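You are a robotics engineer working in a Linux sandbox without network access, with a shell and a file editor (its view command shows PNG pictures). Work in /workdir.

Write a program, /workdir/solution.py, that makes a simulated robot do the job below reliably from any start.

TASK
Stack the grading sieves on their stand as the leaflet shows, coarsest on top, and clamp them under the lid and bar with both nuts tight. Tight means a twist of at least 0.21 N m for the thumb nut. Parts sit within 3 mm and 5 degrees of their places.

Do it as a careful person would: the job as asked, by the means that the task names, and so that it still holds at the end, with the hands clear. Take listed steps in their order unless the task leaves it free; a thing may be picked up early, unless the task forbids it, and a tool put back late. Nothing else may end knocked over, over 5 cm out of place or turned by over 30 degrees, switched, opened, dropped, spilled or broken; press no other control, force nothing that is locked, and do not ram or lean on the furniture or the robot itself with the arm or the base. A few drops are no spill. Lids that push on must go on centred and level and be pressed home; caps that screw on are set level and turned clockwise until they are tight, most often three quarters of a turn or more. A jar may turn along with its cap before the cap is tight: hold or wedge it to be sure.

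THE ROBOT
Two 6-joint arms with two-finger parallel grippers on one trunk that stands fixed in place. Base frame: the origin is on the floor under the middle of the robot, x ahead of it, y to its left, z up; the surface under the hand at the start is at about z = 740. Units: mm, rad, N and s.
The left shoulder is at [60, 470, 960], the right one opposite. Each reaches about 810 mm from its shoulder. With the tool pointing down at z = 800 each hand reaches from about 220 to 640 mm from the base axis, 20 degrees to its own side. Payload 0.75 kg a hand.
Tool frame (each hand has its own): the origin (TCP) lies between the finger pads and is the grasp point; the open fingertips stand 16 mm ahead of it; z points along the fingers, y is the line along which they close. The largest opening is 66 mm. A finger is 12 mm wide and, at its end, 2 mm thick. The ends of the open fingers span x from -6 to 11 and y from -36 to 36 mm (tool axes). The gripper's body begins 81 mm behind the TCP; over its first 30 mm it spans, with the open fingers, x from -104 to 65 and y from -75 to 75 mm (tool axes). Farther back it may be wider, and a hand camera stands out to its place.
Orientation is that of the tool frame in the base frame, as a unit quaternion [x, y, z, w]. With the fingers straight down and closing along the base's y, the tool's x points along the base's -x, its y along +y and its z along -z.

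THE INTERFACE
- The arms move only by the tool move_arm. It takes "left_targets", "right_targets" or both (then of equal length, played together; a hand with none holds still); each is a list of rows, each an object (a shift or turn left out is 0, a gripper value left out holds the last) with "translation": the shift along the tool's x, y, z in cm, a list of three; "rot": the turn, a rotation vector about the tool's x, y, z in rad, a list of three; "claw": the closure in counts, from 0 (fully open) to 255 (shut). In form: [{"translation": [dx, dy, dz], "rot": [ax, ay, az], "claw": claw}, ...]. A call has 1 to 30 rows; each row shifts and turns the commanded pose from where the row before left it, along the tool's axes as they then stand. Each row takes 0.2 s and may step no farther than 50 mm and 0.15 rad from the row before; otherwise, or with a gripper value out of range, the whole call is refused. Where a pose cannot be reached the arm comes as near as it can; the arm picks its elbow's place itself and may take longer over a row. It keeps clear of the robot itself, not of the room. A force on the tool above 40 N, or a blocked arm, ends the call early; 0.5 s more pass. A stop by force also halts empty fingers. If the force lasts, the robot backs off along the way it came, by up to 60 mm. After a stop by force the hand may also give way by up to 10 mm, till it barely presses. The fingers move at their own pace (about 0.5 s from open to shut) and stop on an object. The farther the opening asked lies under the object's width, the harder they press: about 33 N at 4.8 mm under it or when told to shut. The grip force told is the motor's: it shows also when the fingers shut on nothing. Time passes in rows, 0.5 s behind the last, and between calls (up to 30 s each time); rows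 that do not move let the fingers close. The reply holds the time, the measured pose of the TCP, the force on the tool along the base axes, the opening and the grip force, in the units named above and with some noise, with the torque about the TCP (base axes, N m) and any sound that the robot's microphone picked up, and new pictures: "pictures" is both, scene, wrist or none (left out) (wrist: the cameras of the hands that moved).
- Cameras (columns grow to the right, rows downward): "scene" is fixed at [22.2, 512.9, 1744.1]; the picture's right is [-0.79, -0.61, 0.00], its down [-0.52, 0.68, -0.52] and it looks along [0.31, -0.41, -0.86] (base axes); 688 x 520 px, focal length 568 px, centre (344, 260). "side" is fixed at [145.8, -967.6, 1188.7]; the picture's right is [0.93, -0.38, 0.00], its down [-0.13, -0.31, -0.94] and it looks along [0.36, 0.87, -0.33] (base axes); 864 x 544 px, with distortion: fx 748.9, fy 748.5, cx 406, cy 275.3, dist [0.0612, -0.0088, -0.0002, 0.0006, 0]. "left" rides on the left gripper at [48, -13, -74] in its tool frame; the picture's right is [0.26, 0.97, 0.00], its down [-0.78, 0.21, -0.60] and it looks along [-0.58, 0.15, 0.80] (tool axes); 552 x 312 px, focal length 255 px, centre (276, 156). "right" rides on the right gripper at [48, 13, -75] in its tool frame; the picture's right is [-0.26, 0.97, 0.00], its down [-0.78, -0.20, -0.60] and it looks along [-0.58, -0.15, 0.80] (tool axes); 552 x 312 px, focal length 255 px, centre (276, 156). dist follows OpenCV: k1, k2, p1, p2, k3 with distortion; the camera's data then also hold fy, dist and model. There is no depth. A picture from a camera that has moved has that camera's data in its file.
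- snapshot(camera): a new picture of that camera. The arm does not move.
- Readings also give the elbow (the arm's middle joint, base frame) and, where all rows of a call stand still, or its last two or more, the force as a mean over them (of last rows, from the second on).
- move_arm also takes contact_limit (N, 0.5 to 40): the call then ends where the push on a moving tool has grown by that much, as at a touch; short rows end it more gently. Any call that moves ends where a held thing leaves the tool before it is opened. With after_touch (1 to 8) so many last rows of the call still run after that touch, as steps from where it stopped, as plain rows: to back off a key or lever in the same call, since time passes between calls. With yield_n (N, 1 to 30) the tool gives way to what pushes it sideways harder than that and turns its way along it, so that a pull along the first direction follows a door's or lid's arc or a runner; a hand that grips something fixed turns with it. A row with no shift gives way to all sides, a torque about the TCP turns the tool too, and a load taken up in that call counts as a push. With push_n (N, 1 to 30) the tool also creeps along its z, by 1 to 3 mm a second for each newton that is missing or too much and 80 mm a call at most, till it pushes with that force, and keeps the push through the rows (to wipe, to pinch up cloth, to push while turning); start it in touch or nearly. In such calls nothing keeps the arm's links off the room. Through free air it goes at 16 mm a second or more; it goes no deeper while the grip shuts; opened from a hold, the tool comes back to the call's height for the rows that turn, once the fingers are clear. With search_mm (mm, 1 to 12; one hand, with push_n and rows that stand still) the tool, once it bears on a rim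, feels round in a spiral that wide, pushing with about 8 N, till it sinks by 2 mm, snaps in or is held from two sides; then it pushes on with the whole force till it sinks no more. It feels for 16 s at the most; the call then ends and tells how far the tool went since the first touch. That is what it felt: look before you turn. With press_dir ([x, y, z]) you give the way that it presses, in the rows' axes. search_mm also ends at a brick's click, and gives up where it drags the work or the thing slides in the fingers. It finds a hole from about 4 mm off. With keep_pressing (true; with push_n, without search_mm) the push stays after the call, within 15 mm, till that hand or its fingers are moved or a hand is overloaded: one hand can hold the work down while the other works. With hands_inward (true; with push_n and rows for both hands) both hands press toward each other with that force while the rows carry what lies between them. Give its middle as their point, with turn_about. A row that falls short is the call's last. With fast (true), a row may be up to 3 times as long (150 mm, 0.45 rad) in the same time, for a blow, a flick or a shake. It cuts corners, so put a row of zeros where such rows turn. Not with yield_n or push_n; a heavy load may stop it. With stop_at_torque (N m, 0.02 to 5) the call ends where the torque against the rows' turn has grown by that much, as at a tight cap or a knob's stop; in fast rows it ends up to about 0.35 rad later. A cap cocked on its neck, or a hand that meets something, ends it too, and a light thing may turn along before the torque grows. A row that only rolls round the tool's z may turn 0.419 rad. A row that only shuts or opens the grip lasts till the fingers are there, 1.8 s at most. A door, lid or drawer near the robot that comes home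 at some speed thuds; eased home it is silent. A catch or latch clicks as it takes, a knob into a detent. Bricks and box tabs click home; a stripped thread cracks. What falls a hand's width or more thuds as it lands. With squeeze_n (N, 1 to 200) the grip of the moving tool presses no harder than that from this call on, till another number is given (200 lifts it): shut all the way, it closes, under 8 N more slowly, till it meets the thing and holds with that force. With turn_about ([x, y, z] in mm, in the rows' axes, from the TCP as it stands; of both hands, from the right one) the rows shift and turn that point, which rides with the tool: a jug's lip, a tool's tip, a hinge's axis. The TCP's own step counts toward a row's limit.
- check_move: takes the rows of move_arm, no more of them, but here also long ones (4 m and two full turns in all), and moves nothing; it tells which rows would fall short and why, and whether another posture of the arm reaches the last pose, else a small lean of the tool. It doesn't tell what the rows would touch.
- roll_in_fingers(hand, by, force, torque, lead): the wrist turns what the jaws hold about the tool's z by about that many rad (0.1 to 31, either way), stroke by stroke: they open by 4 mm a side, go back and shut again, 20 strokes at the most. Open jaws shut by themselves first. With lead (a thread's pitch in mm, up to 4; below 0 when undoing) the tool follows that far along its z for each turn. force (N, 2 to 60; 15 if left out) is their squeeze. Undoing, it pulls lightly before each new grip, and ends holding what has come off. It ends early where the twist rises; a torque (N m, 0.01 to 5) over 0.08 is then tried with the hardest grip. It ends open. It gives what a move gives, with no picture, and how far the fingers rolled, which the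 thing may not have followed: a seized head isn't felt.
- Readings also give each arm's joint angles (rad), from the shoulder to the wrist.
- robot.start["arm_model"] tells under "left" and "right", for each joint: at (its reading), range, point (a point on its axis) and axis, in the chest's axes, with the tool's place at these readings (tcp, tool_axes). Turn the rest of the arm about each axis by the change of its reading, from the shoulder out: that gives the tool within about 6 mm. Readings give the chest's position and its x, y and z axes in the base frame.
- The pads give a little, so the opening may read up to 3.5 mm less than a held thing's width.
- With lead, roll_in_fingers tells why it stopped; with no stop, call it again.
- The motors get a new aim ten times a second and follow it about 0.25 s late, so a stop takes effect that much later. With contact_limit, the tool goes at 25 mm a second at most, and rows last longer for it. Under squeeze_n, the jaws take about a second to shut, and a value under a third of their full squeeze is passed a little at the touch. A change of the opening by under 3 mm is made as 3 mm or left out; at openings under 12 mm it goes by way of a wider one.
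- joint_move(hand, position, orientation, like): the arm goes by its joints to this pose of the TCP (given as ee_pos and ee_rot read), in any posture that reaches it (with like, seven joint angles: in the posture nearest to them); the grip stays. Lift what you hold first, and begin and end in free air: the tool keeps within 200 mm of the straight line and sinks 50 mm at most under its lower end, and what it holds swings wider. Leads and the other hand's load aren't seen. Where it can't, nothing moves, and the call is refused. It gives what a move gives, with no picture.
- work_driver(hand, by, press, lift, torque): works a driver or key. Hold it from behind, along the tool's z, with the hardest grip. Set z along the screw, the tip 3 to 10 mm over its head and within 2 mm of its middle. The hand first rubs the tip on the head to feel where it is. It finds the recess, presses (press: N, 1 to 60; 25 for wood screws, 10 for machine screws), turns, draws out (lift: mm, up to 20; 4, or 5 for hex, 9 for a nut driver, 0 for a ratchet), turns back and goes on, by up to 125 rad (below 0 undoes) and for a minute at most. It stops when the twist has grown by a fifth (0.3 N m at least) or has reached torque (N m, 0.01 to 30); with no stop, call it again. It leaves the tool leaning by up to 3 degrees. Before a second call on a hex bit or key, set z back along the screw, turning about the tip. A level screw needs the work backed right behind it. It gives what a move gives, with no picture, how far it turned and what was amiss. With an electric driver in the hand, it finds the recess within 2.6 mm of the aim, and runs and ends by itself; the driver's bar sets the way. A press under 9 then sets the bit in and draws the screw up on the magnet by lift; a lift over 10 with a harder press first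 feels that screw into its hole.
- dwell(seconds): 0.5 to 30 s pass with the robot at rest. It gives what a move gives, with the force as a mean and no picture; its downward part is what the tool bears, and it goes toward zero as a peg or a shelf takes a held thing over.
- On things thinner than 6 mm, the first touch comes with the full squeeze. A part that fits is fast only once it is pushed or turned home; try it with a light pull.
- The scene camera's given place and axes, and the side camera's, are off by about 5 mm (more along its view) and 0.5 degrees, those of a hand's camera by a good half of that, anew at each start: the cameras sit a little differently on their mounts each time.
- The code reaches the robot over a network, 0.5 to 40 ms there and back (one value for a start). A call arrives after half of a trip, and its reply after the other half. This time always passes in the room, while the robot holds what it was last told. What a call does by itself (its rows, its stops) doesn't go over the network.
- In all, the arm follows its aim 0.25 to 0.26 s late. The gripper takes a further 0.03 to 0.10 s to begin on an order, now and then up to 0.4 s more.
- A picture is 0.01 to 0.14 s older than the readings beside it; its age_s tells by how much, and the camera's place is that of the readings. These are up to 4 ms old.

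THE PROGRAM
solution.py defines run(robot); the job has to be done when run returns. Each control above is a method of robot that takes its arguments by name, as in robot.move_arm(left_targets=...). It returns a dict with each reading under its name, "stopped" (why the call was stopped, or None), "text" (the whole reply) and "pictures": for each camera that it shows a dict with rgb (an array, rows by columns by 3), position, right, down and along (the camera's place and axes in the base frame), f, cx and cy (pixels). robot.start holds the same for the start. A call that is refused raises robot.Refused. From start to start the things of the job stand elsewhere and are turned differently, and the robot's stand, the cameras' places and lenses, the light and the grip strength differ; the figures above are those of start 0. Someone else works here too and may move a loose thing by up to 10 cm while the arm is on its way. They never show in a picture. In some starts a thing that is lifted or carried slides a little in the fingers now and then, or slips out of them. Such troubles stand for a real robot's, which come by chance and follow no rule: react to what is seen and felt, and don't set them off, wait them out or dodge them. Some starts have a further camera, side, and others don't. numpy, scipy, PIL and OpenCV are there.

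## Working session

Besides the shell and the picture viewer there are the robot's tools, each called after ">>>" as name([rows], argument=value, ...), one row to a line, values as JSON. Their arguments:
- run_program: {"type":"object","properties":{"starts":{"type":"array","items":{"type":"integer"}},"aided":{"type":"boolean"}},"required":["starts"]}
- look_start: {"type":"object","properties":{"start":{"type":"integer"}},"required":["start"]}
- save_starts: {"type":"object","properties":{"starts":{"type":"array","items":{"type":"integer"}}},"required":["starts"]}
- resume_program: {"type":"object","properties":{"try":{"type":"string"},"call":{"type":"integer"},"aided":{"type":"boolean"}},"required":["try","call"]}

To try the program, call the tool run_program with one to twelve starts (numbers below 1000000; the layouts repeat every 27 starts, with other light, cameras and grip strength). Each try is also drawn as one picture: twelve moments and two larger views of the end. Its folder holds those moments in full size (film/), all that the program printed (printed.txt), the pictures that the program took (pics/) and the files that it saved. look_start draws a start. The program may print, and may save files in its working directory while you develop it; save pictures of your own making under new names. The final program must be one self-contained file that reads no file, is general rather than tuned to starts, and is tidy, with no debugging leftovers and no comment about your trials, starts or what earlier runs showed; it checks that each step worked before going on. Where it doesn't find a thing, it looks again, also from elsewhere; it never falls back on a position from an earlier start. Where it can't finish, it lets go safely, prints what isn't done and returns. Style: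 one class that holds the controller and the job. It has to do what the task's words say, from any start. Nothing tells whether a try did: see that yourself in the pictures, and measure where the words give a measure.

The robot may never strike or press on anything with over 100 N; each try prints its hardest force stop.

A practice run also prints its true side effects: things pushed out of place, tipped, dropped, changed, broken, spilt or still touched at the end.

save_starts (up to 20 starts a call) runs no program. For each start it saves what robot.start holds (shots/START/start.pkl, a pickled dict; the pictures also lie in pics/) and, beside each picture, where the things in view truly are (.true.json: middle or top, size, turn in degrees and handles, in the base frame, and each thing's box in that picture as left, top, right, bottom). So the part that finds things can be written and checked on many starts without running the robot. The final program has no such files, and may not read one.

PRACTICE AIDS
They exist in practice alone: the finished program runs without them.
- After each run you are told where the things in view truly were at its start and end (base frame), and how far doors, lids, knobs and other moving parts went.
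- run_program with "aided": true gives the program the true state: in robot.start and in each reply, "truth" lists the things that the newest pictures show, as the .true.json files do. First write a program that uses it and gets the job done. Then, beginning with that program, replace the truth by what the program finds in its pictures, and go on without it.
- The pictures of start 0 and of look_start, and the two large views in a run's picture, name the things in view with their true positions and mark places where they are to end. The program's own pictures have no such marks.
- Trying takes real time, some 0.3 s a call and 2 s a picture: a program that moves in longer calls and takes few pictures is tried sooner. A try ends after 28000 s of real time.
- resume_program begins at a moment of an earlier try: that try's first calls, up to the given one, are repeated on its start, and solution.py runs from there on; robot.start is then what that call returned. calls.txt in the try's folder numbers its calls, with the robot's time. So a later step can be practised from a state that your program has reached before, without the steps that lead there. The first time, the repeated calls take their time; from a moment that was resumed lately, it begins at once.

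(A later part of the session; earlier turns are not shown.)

```bash
cd /workdir && cat src/a_kin.py src/b_shapes.py src/c_motion.py
```

```text
"""Stack the grading sieves on their stand and clamp them under the lid and bar.

Lengths are in mm, angles in rad, and places in the robot's base frame.
"""
from types import SimpleNamespace

import cv2
import numpy as np
from scipy import ndimage
from scipy.spatial.transform import Rotation

UP = np.array([0.0, 0.0, 1.0])
DEG = np.pi / 180

# The arms: six driven joints each, mirrored about the robot's middle.
DRIVEN = [0, 1, 3, 4, 5, 6]
UPPER_ARM = np.array([60.0, 0.0, 300.0])
FOREARM, HAND = 300.0, 199.7
MIDWAY = np.array([0, -0.26, 1.625, 0, 0.185, 0])     # the middle of each joint's range
SWING = np.array([2.9, 1.44, 1.275, 2.9, 1.935, 2.95])  # and how far it turns to either side
PLAY = np.array([2, 14, 8, 4, 3, 4]) / 1000         # how far friction keeps each joint behind its aim
SAG = np.array([0, 21, 4, 1.5, 3, -2]) / 1000       # and how far the arm's weight does
FINE = np.array([1, 0, 0, 1, 1, 1])                 # the joints that follow small moves
CART = (180.0, 600.0, 820.0)                        # how far the robot's own stand reaches ahead, aside and up
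STILL = {'rot': [0, 0, 0]}


def turn(axis, angle):
    """Rotation matrices about x, y or z (axis 0, 1 or 2) for one angle or many."""
    angle = np.asarray(angle, float)
    i, j = (axis + 1) % 3, (axis + 2) % 3
    matrix = np.zeros(angle.shape + (3, 3))
    matrix[..., axis, axis] = 1
    matrix[..., i, i] = matrix[..., j, j] = np.cos(angle)
    matrix[..., j, i] = np.sin(angle)
    matrix[..., i, j] = -np.sin(angle)
    return matrix


def from_vector(vector):
    return Rotation.from_rotvec(vector).as_matrix()


def to_vector(matrix):
    return Rotation.from_matrix(matrix).as_rotvec()


def unit(vector):
    return vector / (np.linalg.norm(vector, axis=-1, keepdims=True) + 1e-12)


def heading(vector):
    return np.arctan2(vector[1], vector[0])


def level(angle):
    """The horizontal unit vector with this heading."""
    return np.array([np.cos(angle), np.sin(angle), 0.0])


def wrap(angle, period=2 * np.pi):
    return (angle + period / 2) % period - period / 2


def apart(a, b):
    """Horizontal distance."""
    return np.hypot(a[0] - b[0], a[1] - b[1])


def pointing(yaw, lean=0.0, bank=0.0):
    """Tool axes: fingers down, camera looking along yaw, fingertips swung that way by lean."""
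    return turn(2, yaw) @ turn(1, -lean) @ turn(0, bank) @ np.diag([-1.0, 1.0, -1.0])


def links(arm, joints):
    """TCP, tool axes, and a point on and the direction of each joint's axis."""
    q = np.moveaxis(np.asarray(joints, float), -1, 0)
    frames = [turn(2, arm.sign * q[0])]
    for axis, angle in ((1, q[1]), (1, q[2]), (2, arm.sign * q[3]), (1, q[4]), (2, arm.sign * q[5])):
        frames.append(frames[-1] @ turn(axis, angle))
    elbow = arm.shoulder + frames[1] @ UPPER_ARM
    wrist = elbow + FOREARM * frames[2][..., 2]
    pivots = [arm.shoulder, arm.shoulder, elbow, wrist, wrist, wrist]
    axes = [arm.sign * f[..., 2] if k in (0, 3, 5) else f[..., 1] for k, f in enumerate(frames)]
    return wrist + HAND * frames[5][..., 2], frames[5], pivots, axes


def forward(arm, joints):
    return links(arm, joints)[:2]


def jacobian(arm, joints, point):
    """How a point that rides with the tool shifts and turns with each joint."""
    _, _, pivots, axes = links(arm, joints)
    axes = np.array(axes)
    return np.hstack([np.cross(axes, point - np.array(pivots)), axes]).T


def inverse(arm, place, axes, roll=0.0):
    """The elbow-up joint angles for a tool pose, with the forearm near this roll, or None where it is out of reach."""
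    wrist = place - HAND * axes[:, 2] - arm.shoulder
    upper, crank = np.linalg.norm(UPPER_ARM), np.arctan2(UPPER_ARM[0], UPPER_ARM[2])
    cosine = (wrist @ wrist - upper ** 2 - FOREARM ** 2) / (2 * upper * FOREARM)
    if abs(cosine) >= 1:
        return None
    bend, waist = np.arccos(cosine), heading(wrist)
    lift = np.arctan2(np.hypot(*wrist[:2]), wrist[2]) - np.arctan2(FOREARM * np.sin(bend), upper + FOREARM * cosine)
    rest = (turn(2, waist) @ turn(1, lift + bend)).T @ axes
    roll = arm.sign * roll + wrap(np.arctan2(rest[1, 2], rest[0, 2]) - arm.sign * roll, np.pi)
    rest = turn(2, -roll) @ rest
    pitch, spin = np.arctan2(rest[0, 2], rest[2, 2]), np.arctan2(rest[1, 0], rest[1, 1])
    joints = np.array([arm.sign * waist, lift - crank, bend + crank, arm.sign * roll, pitch, arm.sign * spin])
    return joints if (abs(joints - MIDWAY) < SWING).all() else None


def camera_pose(picture):
    u, _, v = np.linalg.svd(np.array([picture['right'], picture['down'], picture['along']]).T)
    return np.array(picture['position'], float), u @ v


def swung(axes, direction):
    """These axes after the least turn that lays their z along a direction."""
    axis = np.cross(axes[:, 2], direction) + 1e-9 * axes[:, 0]
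    return from_vector(axis / np.linalg.norm(axis) * np.arctan2(np.linalg.norm(axis), axes[:, 2] @ direction)) @ axes


def tilt(axes):
    return np.arccos(np.clip(axes[2, 2], -1, 1))


# Colours as points in the plane of hue and saturation, after white balance.
PAINTS = {
    'table': (-0.165, 0.17), 'board': (0.30, 0.20), 'grey': (0.01, 0.01),
    'purple': (-0.01, -0.48), 'blue': (-0.44, -0.41), 'green': (-0.28, 0.46),
    'yellow': (0.53, 0.58), 'orange': (0.71, 0.31), 'red': (0.80, 0.05),
}
LABELS = list(PAINTS)
TABLE_RGB = np.array([0.735, 1.0, 0.80])
SIEVES = ['purple', 'blue', 'green', 'yellow', 'orange', 'red']     # finest to coarsest

# The things, each measured from the middle of its foot.
TABLE, BOARD = 740.0, 748.0
RADIUS, BORE, RIM, LEDGE, SKIRT = 49.1, 46.2, 29.0, 9.7, 7.0
PITCH = RIM - SKIRT
BASE, POST, COLLAR, STUD, STUD_RADIUS = np.array([95.0, 65.0, 20.0]), 72.0, 201.0, 229.0, 3.9
BAR, BAR_LIFT = np.array([88.0, 13.0, 10.0]), 7.0
TIP = STUD - COLLAR - BAR[2]        # how far a stud stands out of the bar
LID_RADIUS, LID_TOP, KNOB_RADIUS, KNOB_TOP = 50.0, 8.0, 13.5, 25.0
NUT_RADIUS, NUT_TOP, NUT_HEAD, HUB_RADIUS, HUB = 15.0, 16.0, 10.0, 8.0, 6.0
MIDDLE = {'sieve': 18.0, 'pan': 18.0, 'lid': 8.0, 'bar': 8.0, 'nut': 10.0, 'stand': 20.0, 'studs': 215.0, 'tip': 14.0}
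OPENING = {'sieve': 30.0, 'pan': 30.0, 'lid': 52.0, 'bar': 50.0, 'nut': 55.0}    # of the fingers, to take each
GRIPPED = {'sieve': 0.4, 'pan': 0.4, 'lid': 18.0, 'bar': 18.0, 'nut': 20.0}     # the least opening with each between them
STEP = {'pan': 20.0, 'sieve': PITCH, 'lid': PITCH, 'bar': COLLAR, 'nut': COLLAR + 17}   # from its support's foot to each one's
DEPTH = {'pan': 4.0, 'sieve': SKIRT, 'lid': SKIRT, 'bar': 28.0, 'nut': 11.0}        # how far each goes into or over it
NUT_REACH = 548.0       # from a shoulder, with the hand upright over a stud
FARTHEST = 720.0        # and with the hand leaning, to a thing on the table
CAUGHT = {'pan': 3.5, 'sieve': 4.0, 'lid': 3.5, 'bar': 4.0, 'nut': 4.2}          # standing higher than this, it has caught
STROKE, TWIST = 5.6, 0.26       # one turn of the wrist on a nut, and the torque (N m) that ends it
PIVOT = 61.0            # pulled by one post, the stand turns about a point this far beyond its middle
LEANS = np.array([0, 10, -10, 20, -20, 30, -30, 42, -42, 48, 55]) * DEG
OVERTURNED = 2.2        # the tilt from which a part counts as lying upside down
STEEPEST = {'pan': 0.55, 'sieve': 0.55, 'lid': 0.75, 'bar': 0.55, 'nut': 0.2}       # lean of the hand that seats each
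# Postures for the first look round: bearing, reach, height, yaw, lean and bank.
SURVEY = [(15, 250, 1040, -30, -10, 0), (12, 420, 1040, -25, -10, 0), (30, 300, 1030, -20, -10, 15),
          (55, 330, 1030, 0, -10, 0), (55, 480, 1030, -80, 0, 15), (45, 480, 1040, 0, -5, -10),
          (35, 520, 1030, -150, 0, 0), (15, 480, 1030, -70, 0, 0), (8, 500, 1030, 90, 0, 0), (10, 330, 1030, 60, -10, -15)]

# The grid of the plan views of the table.
CELL = 3.0
GRID_X, GRID_Y = np.meshgrid(np.arange(150, 1000, CELL), np.arange(-800, 1000, CELL), indexing='ij')


def chroma(rgb):
    red, green, blue = np.moveaxis(rgb, -1, 0)
    return np.stack([red - (green + blue) / 2, 0.866 * (green - blue)], -1) / (rgb.max(-1, keepdims=True) + 2)


def likeness(rgb, test):
    """How much pixels look like the inner side of an edge of this sort."""
    if test in ('dark', 'light', 'shade'):
        return np.log((rgb.mean(-1) if test == 'shade' else rgb.min(-1)) + 10) * (-1 if test == 'dark' else 1)
    colour = chroma(rgb)
    if test in SIEVES:
        paint = np.array(PAINTS[test])
        along, off = colour @ unit(paint), colour @ unit(paint[::-1] * [1, -1])
        pale = np.clip((along - 2.5 * abs(off)) / 0.2, 0, 1)
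        return 0.6 * pale + 0.5 * np.maximum(1 - np.linalg.norm(colour - paint, axis=-1) / 0.5, 0)
    like = np.maximum(1 - np.linalg.norm(colour - PAINTS['grey'], axis=-1) / 0.22, 0)
    return 0.6 * like - np.log(rgb.max(-1) + 10) if test == 'black' else like


def sample(image, pixels):
    """An image's values at any array of (column, row) places."""
    flat = pixels.reshape(-1, 2).astype(np.float32)
    padded = np.resize(flat, (len(flat) // 1000 + 1, 1000, 2))
    values = cv2.remap(image, padded, None, cv2.INTER_LINEAR, borderMode=cv2.BORDER_REPLICATE)
    return values.reshape(-1, *image.shape[2:])[:len(flat)].reshape(pixels.shape[:-1] + image.shape[2:])


def circle(radius, height, middle=(0.0, 0.0), count=72):
    """An outline is an array of [point, tangent, way out of the surface] rows."""
    out = turn(2, np.arange(count) * 2 * np.pi / count)[..., 0]
    return np.stack([radius * out + [*middle, height], np.cross(UP, out), out], 1)


def lobes():
    """The outline of a thumb nut's top."""
    angles = np.arange(64) * np.pi / 32
    points = (14.75 + 0.65 * np.cos(8 * angles))[:, None] * turn(2, angles)[..., 0] + NUT_TOP * UP
    along = unit(np.roll(points, -1, 0) - np.roll(points, 1, 0))
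    return np.stack([points, along, np.cross(along, UP)], 1)


def line(start, end, out, spacing=5):
    start, end = np.array(start, float), np.array(end, float)
    count = max(3, int(np.linalg.norm(end - start) / spacing))
    points = start + np.outer((np.arange(count) + 0.5) / count, end - start)
    return np.stack(np.broadcast_arrays(points, unit(end - start), np.array(out, float)), 1)


def faces(outline, eye):
    return np.einsum('ij,ij->i', outline[:, 2], eye - outline[:, 0]) > 0


def wall(top, drop, eye):
    """The silhouette of an upright wall: its foot where it faces the eye, else its top."""
    outline = top.copy()
    outline[faces(top, eye), 0, 2] -= drop
    return outline


def contour(top, drop, eye):
    """The silhouette of a prism seen from above, below or beside."""
    front, rims = faces(top, eye), []
    for way, height in ((1, top[0, 0, 2]), (-1, top[0, 0, 2] - drop)):
        rim = top[front != (way * (eye[2] - height) > 0)]
        rim[:, 0, 2], rim[:, 2, 2] = height, way
        rims.append(rim)
    flanks = [line(point, point - drop * UP, out, 1.5) for point, _, out in top[front != np.roll(front, 1)]]
    return np.vstack(rims + (flanks if abs(unit(eye - top[:, 0].mean(0))[2]) < 0.7 else []))


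def hollow(top, bottom, eye):
    """The silhouette of the inside of a round wall, less what its near side hides."""
    top, bottom, radius = top * [[1], [1], [-1]], bottom * [[1], [1], [-1]], np.hypot(*top[0, 0, :2])
    outline = np.where(faces(top, eye)[:, None, None], bottom, top)
    points = outline[:, 0]
    at_rim = points + (eye - points) * ((top[0, 0, 2] - points[:, 2]) / (eye[2] - points[:, 2]))[:, None]
    return outline[np.hypot(*at_rim[:, :2].T) < radius + 0.01]


def rectangle(size, end_spacing=5):
    x, y, z = size
    return np.vstack([line((k * x, -y, z), (k * x, y, z), (k, 0, 0), end_spacing) for k in (1, -1)]
                     + [line((-x, k * y, z), (x, k * y, z), (0, k, 0)) for k in (1, -1)])


def flanks(middle, low, high, eye, spacing):
    """The two upright edges of a stud."""
    side = unit(np.cross(UP, eye - [*middle, 0]))
    return np.vstack([line(k * STUD_RADIUS * side + [*middle, low], k * STUD_RADIUS * side + [*middle, high], k * side, spacing)
                      for k in (1, -1)])


def stud(middle, eye):
    """The silhouette of a stud and the collar under it."""
    side = unit(np.cross(UP, eye - [*middle, 0]))
    tip, collar = circle(STUD_RADIUS - 0.9, STUD, middle, 12), circle(8.9, COLLAR, middle, 28)
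    return np.vstack([flanks(middle, COLLAR + 7, STUD - 2, eye, 2), tip[~faces(tip, eye)],
                      wall(collar[abs(collar[:, 2] @ side) > 0.55], 5, eye)])


def outlines(part, eye):
    """The edges that a part shows to an eye in its own frame, each with the test that finds it."""
    if part.kind in ('sieve', 'pan'):
        inside = hollow(circle(BORE, RIM - 0.3), circle(BORE, LEDGE), eye)
        chamfer = circle(BORE, RIM - 1.3) * [[1], [1], [-1]]
        paint, near = part.name if part.kind == 'sieve' else 'light', inside[:, 0, 2] > LEDGE
        return [(paint, wall(circle(RADIUS, RIM), PITCH - 0.5, eye)), (paint, inside[near]), ('shade', inside[~near]),
                ('shade', chamfer[faces(chamfer, eye)])]
    if part.kind == 'lid':
        return [('light', wall(circle(LID_RADIUS, LID_TOP), 2, eye)),
                ('dark', wall(circle(KNOB_RADIUS, KNOB_TOP, count=36), KNOB_TOP - LID_TOP, eye))]
    if part.kind == 'bar':
        top = rectangle(BAR, 3)
        return [('grey or dark or light', top[~faces(top, eye)]), ('dark or light', top[faces(top, eye)])] + [
            ('dark', circle(4.2, BAR[2], (x, 0), 10)) for x in (POST, -POST)]
    if part.kind == 'nut':
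        rise, head = unit(eye - NUT_HEAD * UP)[2], contour(lobes(), NUT_HEAD, eye)
        if abs(rise) > 0.35:
            return [('black or light', head), ('dark or light', circle(4.3, NUT_TOP * (rise > 0), count=24))]
        hub = contour(circle(HUB_RADIUS, HUB, count=24), HUB, eye)
        return [('grey', np.vstack([head, hub[hub[:, 0, 2] < HUB]]))]
    if part.kind == 'studs':
        return [('grey or dark', stud((x, 0), eye)) for x in (POST, -POST)]
    if part.kind == 'tip':
        shoulder = circle(STUD_RADIUS, TIP - 1.2, count=24)
        edges = [circle(STUD_RADIUS - 1, TIP, count=24), wall(shoulder, TIP - 1.2, eye), flanks((0, 0), 1, TIP - 2, eye, 1)]
        return [('dark or light', np.vstack(edges))]
    top = rectangle(BASE - [1, 1, 0])
    return [('grey', top[~faces(top, eye)]),
            ('dark', np.vstack([wall(circle(51.7, BASE[2] + 4), 4, eye), hollow(circle(47.3, BASE[2] + 4), circle(47.3, BASE[2]), eye)]))]


def stencil(kind, yaw):
    """Where a part's own colour lies in a plan view, and where the table shows around it."""
    reach = {'stand': 150, 'bar': 114, 'nut': 36}.get(kind, 78)
    x, y = np.mgrid[-reach:reach + 1:CELL, -reach:reach + 1:CELL]
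    along, across = np.abs(x * np.cos(yaw) + y * np.sin(yaw)), np.abs(y * np.cos(yaw) - x * np.sin(yaw))
    if kind in ('stand', 'bar'):
        size = BASE if kind == 'stand' else BAR
        beyond = np.maximum(along - size[0], across - size[1])
    else:
        beyond = np.hypot(x, y) - (NUT_RADIUS if kind == 'nut' else RADIUS)
< truncated lines 315-332 >
... -13) for y in (-60, -30, 0, 30, 60)]
    balls += [(-8, 0, -125, 30), (0, 0, -165, 32), (0, 0, -200, 35), (50, 13 * arm.sign, -85, 16)]
    return np.array(balls + [(-60, 0, -120, 23), (-85, 0, -112, 27), (-103, 0, -105, 25)], float)


def part_balls(part):
    """Balls that fill a part, in its own frame."""
    if part.kind == 'nut':
        return np.array([[0, 0, 12, 15.0]])
    if part.kind == 'bar':
        return np.array([[x, 0, 9, 13] for x in np.linspace(-76, 76, 9)])
    radius = 8 if part.kind == 'lid' else 14
    return np.column_stack([circle(RADIUS - radius, radius, count=16)[:, 0], np.full(16, radius)])


def hull(part):
    """Points that enclose a part, in its own frame."""
    if part.kind == 'bar':
        return np.vstack([rectangle(BAR * [1, 1, k])[:, 0] for k in (0, 1)])
    rings = {'nut': ((HUB_RADIUS, 0), (NUT_RADIUS, HUB), (NUT_RADIUS, NUT_TOP)),
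             'lid': ((BORE, 0), (LID_RADIUS, LID_TOP), (KNOB_RADIUS, KNOB_TOP))}.get(
        part.kind, ((BORE, 0), (RADIUS, SKIRT), (RADIUS, RIM)))
    return np.vstack([circle(*ring)[:, 0] for ring in rings])


def tumbles(nut):
    """The other ways in which a nut that is taken for flat can lie: leaning on something, on its rim or upside down."""
    for angle, height, ways in ((35, 11.5, 8), (90, NUT_RADIUS, 12), (180, 8.0, 1)):
        for way in np.arange(ways) * 2 * np.pi / ways:
            axes = from_vector(angle * DEG * level(way))
            yield SimpleNamespace(place=nut.place + height * UP - 8 * axes[:, 2], axes=axes)


def leans_for(axes):
    """The leans of the hand, in a part's own frame, for gripping it at this pose."""
    return wrap(LEANS + np.pi * (tilt(axes) > OVERTURNED))


def lean_cost(lean):
    lean = abs(wrap(lean, np.pi))
    return 3 * lean + 20 * max(lean - 0.55, 0)


def rests(part):
    """The ways to lay a part down, as yaw, rise and axes: flat, but an overturned nut first on its rim."""
    if part.kind == 'nut' and tilt(part.axes) > OVERTURNED:
        return [(0.0, NUT_RADIUS * UP, turn(2, yaw) @ turn(1, np.pi / 2)) for yaw in np.arange(0, 360, 45) * DEG]
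    return [(yaw, 0 * UP, turn(2, yaw)) for yaw in np.arange(0, 180, 30 if part.kind == 'bar' else 180) * DEG]


def towed(pivot, path, side):
    """The stand's places and yaws as one post is led along a path (or along many) and the pivot trails it."""
    ways = []
    for post in path:
        ways.append(unit(post - pivot))
        pivot = post - (POST + PIVOT) * ways[-1]
    ways = np.array(ways)
    return path - POST * ways, np.arctan2(side * ways[..., 1], side * ways[..., 0])


def prism(place, top, radius, size=(0, 0), yaw=0.0):
    """An upright obstacle: a rectangle of this half size, widened all round by the radius."""
    return [place[0], place[1], top, radius, size[0], size[1], yaw]


def prism_gap(points, prisms):
    """The level distance from each point to each prism, below zero inside."""
    x, y, _, radius, half_x, half_y, yaw = np.asarray(prisms, float).reshape(-1, 7).T
    dx, dy = points[..., :1] - x, points[..., 1:2] - y
    along = abs(dx * np.cos(yaw) + dy * np.sin(yaw)) - half_x
    across = abs(dy * np.cos(yaw) - dx * np.sin(yaw)) - half_y
    return np.hypot(np.maximum(along, 0), np.maximum(across, 0)) + np.minimum(np.maximum(along, across), 0) - radius


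def footprint(part):
    yaw = heading(part.axes[:, 0])
    if part.kind in ('stand', 'bar'):
        size = BASE if part.kind == 'stand' else BAR
        return prism(part.place, part.place[2] + size[2], 0, size, yaw)
    radius, height = (NUT_RADIUS, NUT_TOP) if part.kind == 'nut' else (RADIUS, RIM)
    top = part.place[2] + max(height * part.axes[2, 2], 0) + radius * np.sin(tilt(part.axes))
    return prism(part.place + height / 2 * part.axes[:, 2], top, radius + 1)


def at_cells(image, points):
    """A plan view's values under these points."""
    rows = np.clip(np.rint((points[..., 0] - GRID_X[0, 0]) / CELL), 0, image.shape[0] - 1).astype(int)
    columns = np.clip(np.rint((points[..., 1] - GRID_Y[0, 0]) / CELL), 0, image.shape[1] - 1).astype(int)
    return image[rows, columns]


def patches(mask, least_area):
    """A mask's large patches, each as a mask of its own."""
    labels = ndimage.label(ndimage.binary_opening(mask, iterations=4))[0]
    return [labels == index + 1 for index in np.flatnonzero(np.bincount(labels.ravel())[1:] * CELL ** 2 > least_area)]


def bounds(mask):
    """The smallest rectangle round a mask, as a prism."""
    middle, size, angle = cv2.minAreaRect(np.float32([GRID_X[mask], GRID_Y[mask]]).T.copy())
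    return prism(middle, 0, 0, np.array(size) / 2 + CELL / 2, angle * DEG)


class SieveStacker:
    """Sees the table, moves the arms and does the job. A step that fails raises RuntimeError."""

    def __init__(self, robot):
        self.robot, self.now = robot, robot.start
        self.arms = [self.new_arm('left', -1), self.new_arm('right', 1)]
        self.stand = self.new_part('stand', 'stand')
        self.layers = [self.new_part('pan', 'pan')] + [self.new_part('sieve', name) for name in SIEVES]
        self.layers += [self.new_part('lid', 'lid'), self.new_part('bar', 'bar')]
        self.nuts = [self.new_part('nut', name) for name in ('first nut', 'second nut')]
        self.parts = self.layers + self.nuts
        self.held = None            # the part in a hand and its pose in that tool's frame
        self.active = self.arms[0]  # the arm whose turn it is
        self.observer = None        # the arm whose camera last measured the stack
        self.room = None            # the table, the boards and what stands on them
        self.gains, self.sightings = {}, []

    def new_arm(self, name, sign):
        arm = SimpleNamespace(name=name, sign=sign, shoulder=np.array([60.0, -470.0 * sign, 960.0]),
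                              error=np.zeros(12), sense=np.zeros(6), offset=None, parked=False, unsure=True)
        arm.aim, arm.sent = self.reading(arm), self.read_pose(arm)
        tcp, tool = forward(arm, arm.aim)
        eye, axes = camera_pose(self.now['pictures'][name])
        arm.mount = tool.T @ (eye - tcp), tool.T @ axes
        return arm

    @staticmethod
    def new_part(kind, name):
        return SimpleNamespace(kind=kind, name=name, place=None, axes=np.eye(3), mark=None,
                               lost=False, relays=0, seated=False, side=0, tight=False)

    # ----- readings -----

    def reading(self, arm):
        return np.array(self.now[arm.name + '_joint angles'])[DRIVEN]

    def read_pose(self, arm):
        return np.array(self.now[arm.name + '_ee_pos']), Rotation.from_quat(self.now[arm.name + '_ee_rot']).as_matrix()

    def opening(self, arm):
        return self.now[arm.name + '_width']

    def joints(self, arm):
        """The joint angles with their zero errors taken out."""
        return self.reading(arm) + arm.error[:6]

    def pose(self, arm):
        return forward(arm, self.joints(arm))

    # ----- moving -----

    def send(self, arm, rows, **options):
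        """Play rows on one arm; False if they were cut short."""
        for first in range(0, len(rows), 30):
            self.now = self.robot.move_arm(**{arm.name + '_targets': rows[first:first + 30]}, **options)
            if self.now['stopped'] or 'out of reach' in self.now['text']:
                arm.aim, arm.sent, arm.sense, arm.unsure = self.reading(arm), self.read_pose(arm), np.zeros(6), True
                if self.held and 'left the tool' in (self.now['stopped'] or ''):
                    self.lose()
                return False
        return True

    def resume(self, arm):
        """Make the robot's commanded pose the one that the rows are reckoned from, if that is in doubt."""
        if arm.unsure:
            arm.unsure = False
            self.now = self.robot.joint_move(hand=arm.name, position=list(arm.sent[0]), like=list(np.insert(arm.aim, 2, 0)),
                                             orientation=list(Rotation.from_matrix(arm.sent[1]).as_quat()))

    def drive(self, arm, aims, step=40.0, **options):
        """Command a run of joint angles, as rows no longer than step."""
        rows = []
        for aim in aims:
            places, axes = forward(arm, np.linspace(arm.aim, aim, 13))
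            shift = np.linalg.norm(np.diff(places, axis=0), axis=1).max()
            swing = np.linalg.norm(to_vector(axes[:-1].transpose(0, 2, 1) @ axes[1:]), axis=1).max()
            count = int(12 * max(shift / step, swing / 0.135)) + 1
            for place, tool in zip(*forward(arm, np.linspace(arm.aim, aim, count + 1)[1:])):
                rows.append({'translation': list(arm.sent[1].T @ (place - arm.sent[0]) / 10),
                             'rot': list(to_vector(arm.sent[1].T @ tool))})
                arm.sent = place, tool
            arm.aim = aim
        return self.send(arm, rows, **options)

    @staticmethod
    def load(arm, joints):
        """How much each joint's sag and friction grow with the arm's reach."""
        return np.array([1, apart(links(arm, joints)[2][3], arm.shoulder) / 500, 1, 1, 1, 1])

    def move(self, arm, path, step=40.0, **options):
        """Go through true joint angles, aiming each joint ahead by its sag and friction."""
        aims, last = [], self.joints(arm)
        for joints in path:
            if joints is None:
                raise RuntimeError(f'the {arm.name} arm cannot reach that far')
            sense = np.where(abs(joints - last) > 0.003, np.sign(joints - last), arm.sense)
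            if (sense != arm.sense).any():
                aims.append(last - arm.error[:6] + (sense * PLAY - SAG) * self.load(arm, last))
            aims.append(joints - arm.error[:6] + (sense * PLAY - SAG) * self.load(arm, joints))
            arm.sense, last = sense, joints
        arm.parked = False
        return self.drive(arm, aims, step, **options)

    def slide(self, arm, place, axes, step=15.0, **options):
        """Go to a pose in a straight line."""
        start, tool = self.pose(arm)
        swing, roll = to_vector(axes @ tool.T), self.joints(arm)[3]
        shares = np.linspace(0, 1, int(np.linalg.norm(place - start) / 30) + 2)[1:]
        path = [inverse(arm, start + share * (place - start), from_vector(share * swing) @ tool, roll) for share in shares]
        return self.move(arm, path, step, **options)

    def nudge(self, arm, change, **options):
        """Turn joints by small angles, taking up the play of those that reverse."""
        sense = np.where(change != 0, np.sign(change), arm.sense)
        play = 0.7 * (sense - arm.sense) * PLAY * self.load(arm, arm.aim)
        arm.sense = sense
        return self.drive(arm, [arm.aim + change + play], 15.0, **options)

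    def relax(self, arm):
        """Aim at where the arm stands, so that it neither pushes nor creeps."""
        aim, arm.sense = self.reading(arm) - SAG * self.load(arm, arm.aim), np.zeros(6)
        if arm.unsure:
            arm.aim, arm.sent = aim, forward(arm, aim)
            self.resume(arm)
        else:
            self.drive(arm, [aim])

    def settle(self, arm, place, axes, across=1.0, height=2.0, point=np.zeros(3), yaw=0.03, tries=6):
        """Bring a point of the tool to its place within these limits, moving as few of the sticky joints as will do."""
        weights = np.array([1 / across, 1 / across, 1 / height, 50, 50, 1.4 / yaw])
        for _ in range(tries):
            tcp, tool = self.pose(arm)
            miss = np.r_[place + axes @ point - tcp - tool @ point, to_vector(axes @ tool.T)] * weights
            if np.hypot(*miss[:2]) < 1 and abs(miss[2]) < 1 and abs(miss[3:]).max() < 1.4:
                return True
            rows = jacobian(arm, self.joints(arm), tcp + tool @ point) * weights[:, None]
            choices = []
            for choice in range(1, 64):
                used = rows * (choice >> np.arange(6) & 1)
                change = np.linalg.solve(used.T @ used + np.eye(6), used.T @ miss)
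                jitter = used * np.array([2, 3, 3, 3, 3, 2]) / 1000
                choices.append((((used @ change - miss) ** 2).sum() + (jitter ** 2).sum(), change))
            change = min(choices, key=lambda choice: choice[0])[1]
            if not self.nudge(arm, change * min(1, 0.06 / max(abs(change).max(), 1e-6))):
                break
        return False

    def fine_moves(self, arm):
        """The joint changes that shift the held part by 1 mm along x, y and z; the level ones by the finer joints alone."""
        rows = jacobian(arm, self.joints(arm), self.held_pose().place)
        fine = np.linalg.pinv(rows * np.c_[[1, 1, 0.3, 30, 30, 150]] * FINE)
        return np.array([fine[:, 0] * FINE, fine[:, 1] * FINE, np.linalg.pinv(rows)[:, 2]])

    def sway(self, arm, shift):
        """Move the held part sideways by a few millimetres at most."""
        self.nudge(arm, unit(shift) * min(np.linalg.norm(shift), 4) @ self.fine_moves(arm))

    def feel(self, arm, width):
        """Press down lightly and let the robot feel round for a hole."""
        self.send(arm, [STILL] * 2, push_n=5, search_mm=width, press_dir=list(-self.pose(arm)[1][2]))
        arm.unsure = True
        self.relax(arm)

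    def roll(self, arm, angle, pace, **options):
        """Turn the tool about its own axis, clockwise as seen from the wrist; False if it was stopped."""
        count, aim = int(abs(angle) / pace) + 1, arm.aim
        arm.aim, arm.sent = aim + [0, 0, 0, 0, 0, arm.sign * angle], (arm.sent[0], arm.sent[1] @ turn(2, angle))
        if self.send(arm, [{'rot': [0, 0, angle / count]}] * count, **options):
            return True
        self.drive(arm, [np.r_[aim[:5], arm.aim[5]]])
        return False

    def set_fingers(self, arm, width):
        """Open the fingers to about this width, or shut them; gives the opening that results."""
        self.send(arm, [{'claw': int(np.clip(255 * (1 - width / 66), 0, 255))}, STILL])
        return self.opening(arm)

    def look(self, arm):
        self.send(arm, [STILL], pictures='wrist')
        return self.develop(self.now, arm.name)

    def overlook(self):
        return self.develop(self.robot.snapshot(camera='scene'), 'scene')

    @staticmethod
    def posture(arm, bearing, reach, height, yaw=0, lean=0, bank=0):
        """Joint angles for a pose told from the shoulder, its angles in degrees toward the robot's middle."""
        place = arm.shoulder * [1, 1, 0] + reach * level(arm.sign * bearing * DEG) + height * UP
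        return inverse(arm, place, pointing(arm.sign * (bearing + yaw) * DEG, lean * DEG, arm.sign * bank * DEG))

    def park(self, arm):
        if not arm.parked:
            self.travel(arm, self.posture(arm, 15, 250, 1040))
            arm.parked = arm.unsure = True

    def take_turn(self, arm):
        """Get the other arm out of this one's way."""
        for other in self.arms:
            if other is not arm:
                self.park(other)
        self.active = arm
```

```bash
cd /workdir && sed -n 180,210p src/b_shapes.py; cat src/e_plan.py src/f_handle.py
```

```text
    x, y = np.mgrid[-reach:reach + 1:CELL, -reach:reach + 1:CELL]
    along, across = np.abs(x * np.cos(yaw) + y * np.sin(yaw)), np.abs(y * np.cos(yaw) - x * np.sin(yaw))
    if kind in ('stand', 'bar'):
        size = BASE if kind == 'stand' else BAR
        beyond = np.maximum(along - size[0], across - size[1])
    else:
        beyond = np.hypot(x, y) - (NUT_RADIUS if kind == 'nut' else RADIUS)
    if kind == 'sieve':
        return abs(beyond + 1) < 2.5, (beyond < -25) | (abs(beyond - 22) < 5)
    return beyond < -3, abs(beyond - 13) < 5


def finger(width, side):
    """The corners of one finger in the tool frame."""
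    corners = np.array([[-7, 0, 17], [7, 0, 17], [-7, 3, 17], [7, 3, 17], [-24, 0, -58], [24, 0, -58],
                        [-25, 24, -45], [25, 24, -45], [-25, 26, -68], [25, 26, -68]], float)
    return (corners + [0, width / 2, 0]) * [1, side, 1]


def hand_balls(arm, width):
    """Balls (x, y, z, radius) that fill the gripper, the first four of them its fingertips."""
    half = width / 2
    balls = [(0, k * (half + y), z, r) for y, z, r in ((1, 11, 5), (4, -2, 9), (7, -18, 13)) for k in (1, -1)]
    balls += [(j * x, k * (half + 11), z, 15) for x, z in ((8, -36), (11, -58)) for j in (1, -1) for k in (1, -1)]
    balls += [(x, y, -94, 19) for x in (13, -13) for y in (-60, -30, 0, 30, 60)]
    balls += [(-8, 0, -125, 30), (0, 0, -165, 32), (0, 0, -200, 35), (50, 13 * arm.sign, -85, 16)]
    return np.array(balls + [(-60, 0, -120, 23), (-85, 0, -112, 27), (-103, 0, -105, 25)], float)


def part_balls(part):
    """Balls that fill a part, in its own frame."""

    # ----- the room -----

    def map_room(self, views):
        """Work out the table top, the boards on it, and the height of what stands there besides the parts."""
        (table, board), seen = self.plan_view(views, (TABLE + BOARD) / 2, [['table'], ['board']])
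        cells = np.dstack([GRID_X, GRID_Y])
        bare = table + board > 0.5
        tops = patches(table > 0.6, 60000)
        if not tops:
            raise RuntimeError('the table is not in view')
        inside = -prism_gap(cells, bounds(np.any(tops, 0)))[..., 0]
        boards = [bounds(patch) for patch in patches((board > 0.5) & (inside > 0), 15000)]
        on_board = -prism_gap(cells, boards).min(-1, initial=999)
        known = prism_gap(cells, [footprint(part) for part in self.things()]).min(-1) < 25
        strange = ndimage.binary_opening((seen > 0) & ~bare & ~known & (inside > 10), iterations=6)
        # The leaflet rises from its front edge; so may anything else that hides the table.
        depth = np.zeros(GRID_X.shape)
        for row in range(1, len(depth)):
            depth[row] = (depth[row - 1] + CELL) * strange[row]
        front = GRID_X[inside > 0].min()
        self.room = SimpleNamespace(
            inside=inside, on_board=on_board, taken=strange | (seen == 0),
            bare=np.minimum(np.minimum(inside, -on_board), ndimage.distance_transform_edt(~strange) * CELL),
            height=ndimage.maximum_filter(np.where(strange, TABLE + np.minimum(1.7 * depth + 10, 270), 0), 11),
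            walls=np.where(GRID_X > front + 150, inside, inside[int((front + 150 - GRID_X[0, 0]) / CELL)]))
        bar = self.layers[-1]
        if bar.place is not None:
            self.room.taken |= prism_gap(cells, footprint(bar))[..., 0] < 10

    def surface(self, place, radius=0.0):
        if self.room is None:
            return (TABLE + BOARD) / 2
        return BOARD if at_cells(self.room.on_board, place) > -radius else TABLE

    def things(self):
        """All that rests at a known place."""
        return [part for part in [self.stand] + self.parts
                if part.place is not None and not (self.held and self.held.part is part)]

    def posts(self, stand=None):
        stand = stand or self.stand
        return [stand.place + side * POST * stand.axes[:, 0] for side in (1, -1)]

    def on_stand(self, place):
        return self.stand.place is not None and prism_gap(place, footprint(self.stand))[0] < 0

    def obstacles(self, but=()):
        prisms = [footprint(part) for part in self.things() if not any(part is other for other in but)]
        if self.stand.place is not None:
            prisms += [prism(post, TABLE + top, radius) for post in self.posts() for top, radius in ((COLLAR, 7), (STUD, 4))]
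        return prisms

    def gaps(self, arm, joints, prisms, width, carried=None):
        """For each row of joint angles, the gap between the arm, with what it carries, and each obstacle."""
        balls = hand_balls(arm, width)
        if carried:
            load = part_balls(carried.part)
            balls = np.vstack([balls, np.column_stack([carried.place + load[:, :3] @ carried.axes.T, load[:, 3]])])
        tcp, tool, pivots, _ = links(arm, np.atleast_2d(joints))
        points = tcp[:, None] + balls[:, :3] @ tool.transpose(0, 2, 1)
        forearm = pivots[3][:, None] + np.linspace(0.2, 1, 5)[:, None] * (pivots[2] - pivots[3])[:, None]
        points, radii = np.hstack([points, forearm]), np.r_[balls[:, 3], [35] * 5]
        prisms = np.array(prisms + [prism((0, 0), CART[2], 0, CART)])
        beside, above = prism_gap(points, prisms), points[..., 2:] - prisms[:, 2]
        gaps = np.hypot(np.maximum(beside, 0), np.maximum(above, 0)) + np.minimum(np.maximum(beside, above), 0)
        ground = points[..., 2] - BOARD
        ground[:, :4] += 25
        gaps = [gaps, ground]
        if self.room:
            gaps += [points[..., 2] - at_cells(self.room.height, points), at_cells(self.room.walls, points) - 10]
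        return (np.dstack(gaps) - radii[:, None]).min(1)

    # ----- planning -----

    @staticmethod
    def lifted(arm, joints, height, back=0):
        """The same tool axes at least this high, drawn in toward the shoulder by back, or as near to that as suits the arm."""
        place, axes = forward(arm, joints)
        inward = unit((arm.shoulder - place) * [1, 1, 0])
        place = place + max(height - place[2], 0) * UP
        options = (inverse(arm, place + (back + more) * inward, axes) for more in np.r_[0:161:20, -20:-241:-20])
        return next((option for option in options if option is not None and option[1] > -0.45 and option[2] > 0.5), joints)

    def travel(self, arm, goal):
        """Go to these joint angles by the shortest of a few ways that keeps well clear of everything."""
        if goal is None:
            raise RuntimeError(f'the {arm.name} arm cannot reach that far')
        self.resume(arm)
        unseen = prism((0, 0), TABLE + STUD if self.stand.place is None else BOARD + RIM, 2000)
        start, prisms = self.joints(arm), self.obstacles() + [unseen]
        carried = self.held if self.held and self.held.arm is arm else None
        ways = [[goal]]
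        for height in (850, 910, 1030, 1070):
            for back in (0, 90, 180):
                first, last = ([self.lifted(arm, end, height, b) for b in (0, back)] for end in (start, goal))
                ways += [first + last[::-1] + [goal], [first[1], last[1], goal]]
        rated = []
        for way in ways:
            joints = np.vstack([np.linspace(a, b, int(abs(b - a).max() / 0.05) + 2) for a, b in zip([start] + way, way)])
            gaps = self.gaps(arm, joints, prisms, self.opening(arm), carried)
            run = np.c_[np.r_[0, np.linalg.norm(np.diff(forward(arm, joints)[0], axis=0), axis=1).cumsum()]]
            wanted = np.minimum(np.minimum(gaps[0] + 0.2 * run, gaps[-1] + 0.2 * (run[-1] - run)), 32)
            blocked = (gaps < np.minimum(gaps[0], gaps[-1]).clip(None, 0) - 3).any()
            rated.append((blocked, run[-1, 0] + 60 * (wanted - gaps).max(), way))
        blocked, _, way = min(rated, key=lambda rating: rating[:2])
        if blocked:
            raise RuntimeError(f'the {arm.name} arm has no clear way')
        if not self.move(arm, way, 28.0 if carried else 42.0):
            raise RuntimeError(f'the {arm.name} arm met something on its way')

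    def go(self, arm, place, axes):
        self.travel(arm, inverse(arm, place, axes))

    def strain(self, arm, place, axes, prisms, width, least_pitch=0.2):
        """How awkward a tool pose is for the arm; infinite where it cannot be taken safely."""
        joints = inverse(arm, place, axes)
        if joints is None or (abs(joints - MIDWAY) > SWING - 0.07).any():
            return np.inf
        if joints[2] < 0.55 or abs(joints[3]) > 1.3 or joints[4] < least_pitch:
            return np.inf
        gap = self.gaps(arm, joints, prisms, width).min()
        stretch, straight = max(0.0, 0.9 - joints[2]), max(0.0, 0.45 - abs(joints[4]))
        twist = max(0.0, abs(joints[5]) - 2.0) + max(0.0, abs(joints[3]) - 0.8)
        return np.inf if gap < 3 else 15 * stretch ** 2 + 6 * straight + 2 * twist + max(0.0, 20 - gap) / 8

    @staticmethod
    def pad(arm, part):
        """The point of a part that lies between the pads: a sieve's wall, the bar beside the lid's knob."""
        return np.array({'lid': (0, 0, KNOB_TOP - 5.5), 'bar': (-16, 0, 9.5), 'nut': (0, 0, 11.5)}.get(
            part.kind, (0, arm.sign * 47.6, RIM - 7)))

    def grip_pose(self, arm, part, place, axes, lean):
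        """The tool's pose when it holds a part that has this pose."""
        tool = axes @ pointing(0, lean)
        return place + axes @ self.pad(arm, part) - 8 * tool[:, 2], tool

    def scrape(self, part, place, axes, tcp, tool):
        """By how much the fingertips come too near the table or a board in gripping a part at this pose."""
        half, lowest = OPENING[part.kind] / 2 + 2, (place + hull(part) @ axes.T)[:, 2].min()
        tips = tcp + np.array([(x, y, 16) for x in (-6, 6) for y in (-half, -half / 2, half / 2, half)]) @ tool.T
        floor = min((self.surface(place, margin) for margin in (-12, 12)), key=lambda height: abs(height - lowest))
        ground = np.where(at_cells(self.room.on_board, tips) > -5, BOARD, TABLE) + min(lowest - floor, 4)
        return max((ground + 3.5 - tips[:, 2]).max(), 0)

    def way_out(self, arm, place):
        """The level way clear of the stand for a hand at this place: between the posts, if it is below their tips."""
        inward, across = unit((arm.shoulder - place) * [1, 1, 0]), self.stand.axes[:, 1]
        if place[2] > TABLE + STUD + 25:
            return inward
        return across * np.sign(across @ (place - self.stand.place) + 20 * np.sign(across @ inward))

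    def best_grip(self, arm, part, place, axes, lean):
        """The least strain of holding a part at this pose and on the way there, with the part's axes for it."""
        stacked = self.on_stand(place)
        prisms = self.obstacles(but=[part] + [other for other in self.layers if other.seated and stacked])
        spacing = 180 if part.kind == 'bar' or part.kind == 'lid' and stacked else 15
        rated = []
        for spun in axes @ turn(2, np.arange(0, 360, spacing) * DEG):
            tcp, tool = self.grip_pose(arm, part, place, spun, lean)
            over = tcp + (DEPTH[part.kind] + 30 if stacked else 50) * UP
            before = over + 85 * self.way_out(arm, over) if stacked else tcp - 80 * tool[:, 2]
            scrape = self.scrape(part, place, spun, tcp, tool)
            strain, tcp = 1.5 * max(scrape - 3, 0) if scrape < 9 else np.inf, tcp + scrape * UP
            for point, weight in ((tcp, 1), (over, 0.7), (before, 0.3)):
                if np.isfinite(strain):
                    strain += weight * self.strain(arm, point, tool, prisms, OPENING[part.kind])
            rated.append((strain, spun))
        return min(rated, key=lambda rating: rating[0])

    def plan(self, part, place, axes, arms, steepest=np.inf):
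        """The easiest way for one arm to take a part and set it at this pose without a new grip, or None."""
        plans = []
        for arm in arms:
            for lean in leans_for(part.axes)[abs(LEANS) < steepest]:
                taking, taken = self.best_grip(arm, part, part.place, part.axes, lean)
                if np.isfinite(taking):
                    setting, spun = self.best_grip(arm, part, place, axes, lean)
                    strain = taking + 1.5 * setting + lean_cost(lean)
                    plans.append(SimpleNamespace(arm=arm, lean=lean, taken=taken, axes=spun, strain=strain))
        return min((plan for plan in plans if np.isfinite(plan.strain)), key=lambda plan: plan.strain, default=None)

    # ----- looking again -----

    def look_at(self, arm, point, yaw=0.0):
        """A view of a point from over it, or from as near to that as the arm gets."""
        bearing, prisms = heading(point - arm.shoulder), self.obstacles()
        short = np.clip(0.45 * (1000 - point[2]), 20, 110)
        for reach in range(int(np.clip(apart(point, arm.shoulder) - short, 230, 500)), 200, -30):
            for height in (930, 1030) if point[2] < TABLE + 100 and self.stand.place is not None else (1030,):
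                joints = inverse(arm, arm.shoulder * [1, 1, 0] + reach * level(bearing) + height * UP, pointing(bearing + yaw))
                if joints is not None and self.gaps(arm, joints, prisms, 66).min() > 25:
                    self.travel(arm, joints)
                    return self.look(arm)
        return self.look(arm)

    def nearest_arm(self, point):
        return min(self.arms, key=lambda arm: apart(point, arm.shoulder))

    def find(self, part):
        """Search for a part that is not where it was last seen: near there first, then everywhere."""
        views, near, part.place, part.lost = [], part.place, None, False
        if near is not None:
            arm = self.nearest_arm(near)
            self.take_turn(arm)
            self.set_fingers(arm, 66)
            for yaw in (0, 0.7, -0.7):
                views.append(self.look_at(arm, near, yaw))
                if self.locate(part, views, near):
                    return
        for arm in self.arms:
            views += self.sweep(arm)
            if self.locate(part, views):
                return
        self.park(self.arms[1])
        if not self.locate(part, [self.overlook()]):
            raise RuntimeError(f'the {part.name} is nowhere to be seen')

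    # ----- taking and setting down -----

    def enter(self, arm, place, axes):
        """Go to a pose, the last of the way sideways if it lies between the posts."""
        if self.on_stand(place) and place[2] < TABLE + STUD + 10:
            self.go(arm, place + 70 * self.way_out(arm, place), axes)
            if not self.slide(arm, place, axes):
                raise RuntimeError(f'the {arm.name} hand met something at the stand')
        else:
            self.go(arm, place, axes)

    def leave(self, arm):
        """Go out sideways from between the posts."""
        tcp, tool = self.pose(arm)
        if self.on_stand(tcp) and tcp[2] < TABLE + STUD + 10:
            way = 70 * self.way_out(arm, tcp)
            self.slide(arm, tcp + (way if inverse(arm, tcp + way, tool) is not None else -way), tool, 20.0)

    def take(self, part, plan):
        """Come down on a part with two looks on the way, grip it and lift it clear."""
        arm = plan.arm
        self.take_turn(arm)
        self.set_fingers(arm, OPENING[part.kind])
        part.axes = plan.taken
        for back, approach in ((80, self.enter), (36, self.slide)):
            tcp, tool = self.grip_pose(arm, part, part.place, part.axes, plan.lean)
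            approach(arm, tcp - back * tool[:, 2], tool)
            fit = self.sight_lying(self.look(arm), part, part)
            if fit is None:
                self.find(part)
                raise RuntimeError(f'the {part.name} was not at its place')
            part.place, part.axes = fit.place, fit.axes
            if fit.axes[:, 2] @ plan.taken[:, 2] < np.cos(0.3):
                raise RuntimeError(f'the {part.name} lies otherwise than it seemed')
        self.grasp(part, plan, 45)

    def grasp(self, part, plan, rise):
        arm = plan.arm
        tcp, tool = self.grip_pose(arm, part, part.place, part.axes, plan.lean)
        tcp = tcp + self.scrape(part, part.place, part.axes, tcp, tool) * UP
        self.settle(arm, tcp - 26 * tool[:, 2], tool, 2.0, 5.0)
        if not self.slide(arm, tcp, tool):
            raise RuntimeError(f'the fingers met something at the {part.name}')
        self.settle(arm, tcp, tool, 1.5, 1.5)
        self.relax(arm)
        tcp, tool = self.pose(arm)
        if self.set_fingers(arm, 0) < GRIPPED[part.kind]:
            raise RuntimeError(f'the fingers missed the {part.name}')
        place, axes = tool.T @ (part.place - tcp), tool.T @ part.axes
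        place[1] = -axes[1] @ self.pad(arm, part)
        self.held = SimpleNamespace(part=part, arm=arm, lean=plan.lean, place=place, axes=axes, seen=False)
        part.seated = False
        if rise:
            self.slide(arm, tcp + rise * UP, tool)
        self.check_hold()

    def held_pose(self):
        tcp, tool = self.pose(self.held.arm)
        return SimpleNamespace(place=tcp + tool @ self.held.place, axes=tool @ self.held.axes)

    def check_hold(self):
        """See how the part sits in the fingers: as before, unless it has clearly slid."""
        held, view = self.held, self.look(self.held.arm)
        if self.opening(held.arm) < GRIPPED[held.part.kind]:
            self.lose()
        modes = np.kron(np.eye(2), view.tool)
        same = held.seen and self.sight(view, held.part, self.held_pose(), modes * (0.4, 0.3, 0.4, 0.006, 0.006, 0.004), 0.12)
        slid = self.sight(view, held.part, self.held_pose(), modes * (4, 1.2, 2.5, 0.03, 0.07, 0.03), 0.12)
        slid = slid or self.sight(view, held.part, self.held_pose(), modes * (7, 1.2, 5, 0.03, 0.25, 0.03), 0.12)
        fit = same if same and not (slid and slid.share > 1.15 * same.share) else slid
        held.seen = bool(fit)
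        if fit:
            held.place, held.axes = view.tool.T @ (fit.place - view.tcp), view.tool.T @ fit.axes

    def lose(self):
        part, part.place, self.held = self.held.part, self.held_pose().place, None
        part.lost = True
        raise RuntimeError(f'the {part.name} slipped out of the fingers')

    def tool_for(self, place, axes):
        """The tool's pose that gives the held part this pose."""
        tool = axes @ self.held.axes.T
        return place - tool @ self.held.place, tool

    def align(self, place, axes, across=1.0, height=2.0):
        """Bring the held part's foot to this pose."""
        yaw = 0.005 if self.held.part.kind == 'bar' else 0.03
        return self.settle(self.held.arm, *self.tool_for(place, axes), across, height, self.held.place, yaw)

    def back_off(self, arm):
        """Lift what the hand holds, or draw its empty fingers back."""
        self.resume(arm)
        tcp, tool = self.pose(arm)
        tcp = tcp + 35 * (UP if self.held else unit(UP - tool[:, 2]))
        self.slide(arm, tcp, tool)
        self.settle(arm, tcp, tool, 10.0, 8.0, yaw=0.1)

    def let_go(self):
        """Open the fingers and draw them back; gives a view of the part where it was left."""
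        arm, part, pose = self.held.arm, self.held.part, self.held_pose()
        part.place, part.axes, self.held = pose.place, pose.axes, None
        self.set_fingers(arm, OPENING[part.kind])
        self.back_off(arm)
        return self.look(arm)

    def set_down(self, place, axes):
        """Lay the held part on a free spot."""
        arm, part = self.held.arm, self.held.part
        self.go(arm, *self.tool_for(place + 50 * UP, axes))
        self.check_hold()
        self.slide(arm, *self.tool_for(place + 6 * UP, axes))
        self.align(place + 5 * UP, axes, 4.0)
        self.slide(arm, *self.tool_for(place - 2 * UP, axes), 5.0)
        fit = self.sight_lying(self.let_go(), part, part)
        if fit:
            part.place, part.axes = fit.place, fit.axes

    def free_spots(self, part, yaw, reaches, keep_out, count):
        """A few places where a part can lie flat, well apart and near these (arm, reach) pairs, and how cramped each is."""
        room = self.room
        radius, length = {'nut': (NUT_RADIUS + 8, 0), 'bar': (BAR[1], BAR[0] - BAR[1])}.get(part.kind, (RADIUS, 0))
        spots = np.dstack([GRID_X, GRID_Y, np.where(room.on_board > 0, BOARD, TABLE)])[::2, ::2].reshape(-1, 3)
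        spine = spots[:, None] + np.outer(np.linspace(-length, length, 7), level(yaw))
        fits = (at_cells(room.on_board, spots) > 28) | (at_cells(room.on_board, spine).max(1) < -radius - 8)
        fits &= at_cells(ndimage.distance_transform_edt(~room.taken) * CELL, spine).min(1) > radius + 12
        fits &= (at_cells(room.inside, spine).min(1) > 30) & (apart(spots.T, reaches[0][0].shoulder) < FARTHEST)
        gaps = prism_gap(spine[fits], self.obstacles(but=[part])).min((1, 2))
        gaps = np.minimum(gaps, prism_gap(spine[fits], keep_out).min((1, 2), initial=99)) - radius
        spots, cramp = spots[fits][gaps > 8], (18 - gaps[gaps > 8]).clip(0) / 2
        cramp += (radius + 12 - at_cells(room.inside, spots)).clip(0) / 10
        cost = sum((abs(apart(spots.T, arm.shoulder) - reach) - 50).clip(0) ** 2 for arm, reach in reaches)
        cost += 10 * apart(spots.T, part.place) + 3000 * cramp
        chosen = []
        while len(chosen) < count and np.isfinite(cost).any():
            chosen.append((spots[cost.argmin()], cramp[cost.argmin()]))
            cost[apart(spots.T, chosen[-1][0]) < 35] = np.inf
        return chosen

    def onward(self, arm, part, place, axes):
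        """The strain for this arm of taking a part from here, more so if it could not seat it with that grip."""
        return min(self.best_grip(arm, part, place, axes, lean)[0] + lean_cost(lean) + 6 * (abs(lean) > STEEPEST[part.kind])
                   for lean in leans_for(axes))

    def ways_to_shift(self, part, toward, keep_out, count):
        """Ways to lay a part on a free spot, each with its cost; the other arm may at first hand it on inside keep_out."""
        for arm in self.arms:
            reaches = [(arm, np.clip(apart(part.place, arm.shoulder) - 90, 430, 620)), (toward, 430)]
            for yaw, rise, axes in rests(part) if np.isfinite(self.onward(arm, part, part.place, part.axes)) else ():
                spots = self.free_spots(part, yaw, reaches, keep_out, count)
                if keep_out and arm is not toward and not part.relays:
                    spots += [(spot, cramp + 5) for spot, cramp in self.free_spots(part, yaw, reaches, (), count // 2)]
                for spot, cramp in spots:
                    plan = apart(spot, part.place) > 20 and self.plan(part, spot + rise, axes, [arm])
                    if plan:
                        onward = min(self.onward(toward, part, spot + rise, plan.axes), 50)
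                        yield plan.strain + cramp + onward + apart(spot, part.place) / 400, spot + rise, plan

    def shift(self, part, toward, keep_out=()):
        """Move a part to a free spot that is handy for this arm."""
        for count in (8, 40):
            ways = self.ways_to_shift(part, toward, keep_out, count)
            cost, spot, plan = min(ways, key=lambda way: way[0], default=(np.inf, None, None))
            if cost < 20:
                break
        if plan is None:
            raise RuntimeError(f'there is no way to move the {part.name}')
        self.take(part, plan)
        self.set_down(spot, plan.axes)
        part.relays += 1

    def set_aside(self):
        """Lay the held part on a free spot that its present grip allows."""
        arm, part = self.held.arm, self.held.part
        reach = 430 + 200 * abs(wrap(self.held.lean, np.pi))
        options = [(*self.best_grip(arm, part, spot + rise, axes, self.held.lean), spot + rise, cramp)
                   for yaw, rise, axes in rests(part) for spot, cramp in self.free_spots(part, yaw, [(arm, reach)], (), 16)]
        strain, axes, spot, _ = min(options, key=lambda option: option[0] + option[3], default=(np.inf, None, None, 0))
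        if not np.isfinite(strain):
            raise RuntimeError(f'there is no room to lay the {part.name} down')
        self.set_down(spot, axes)
```

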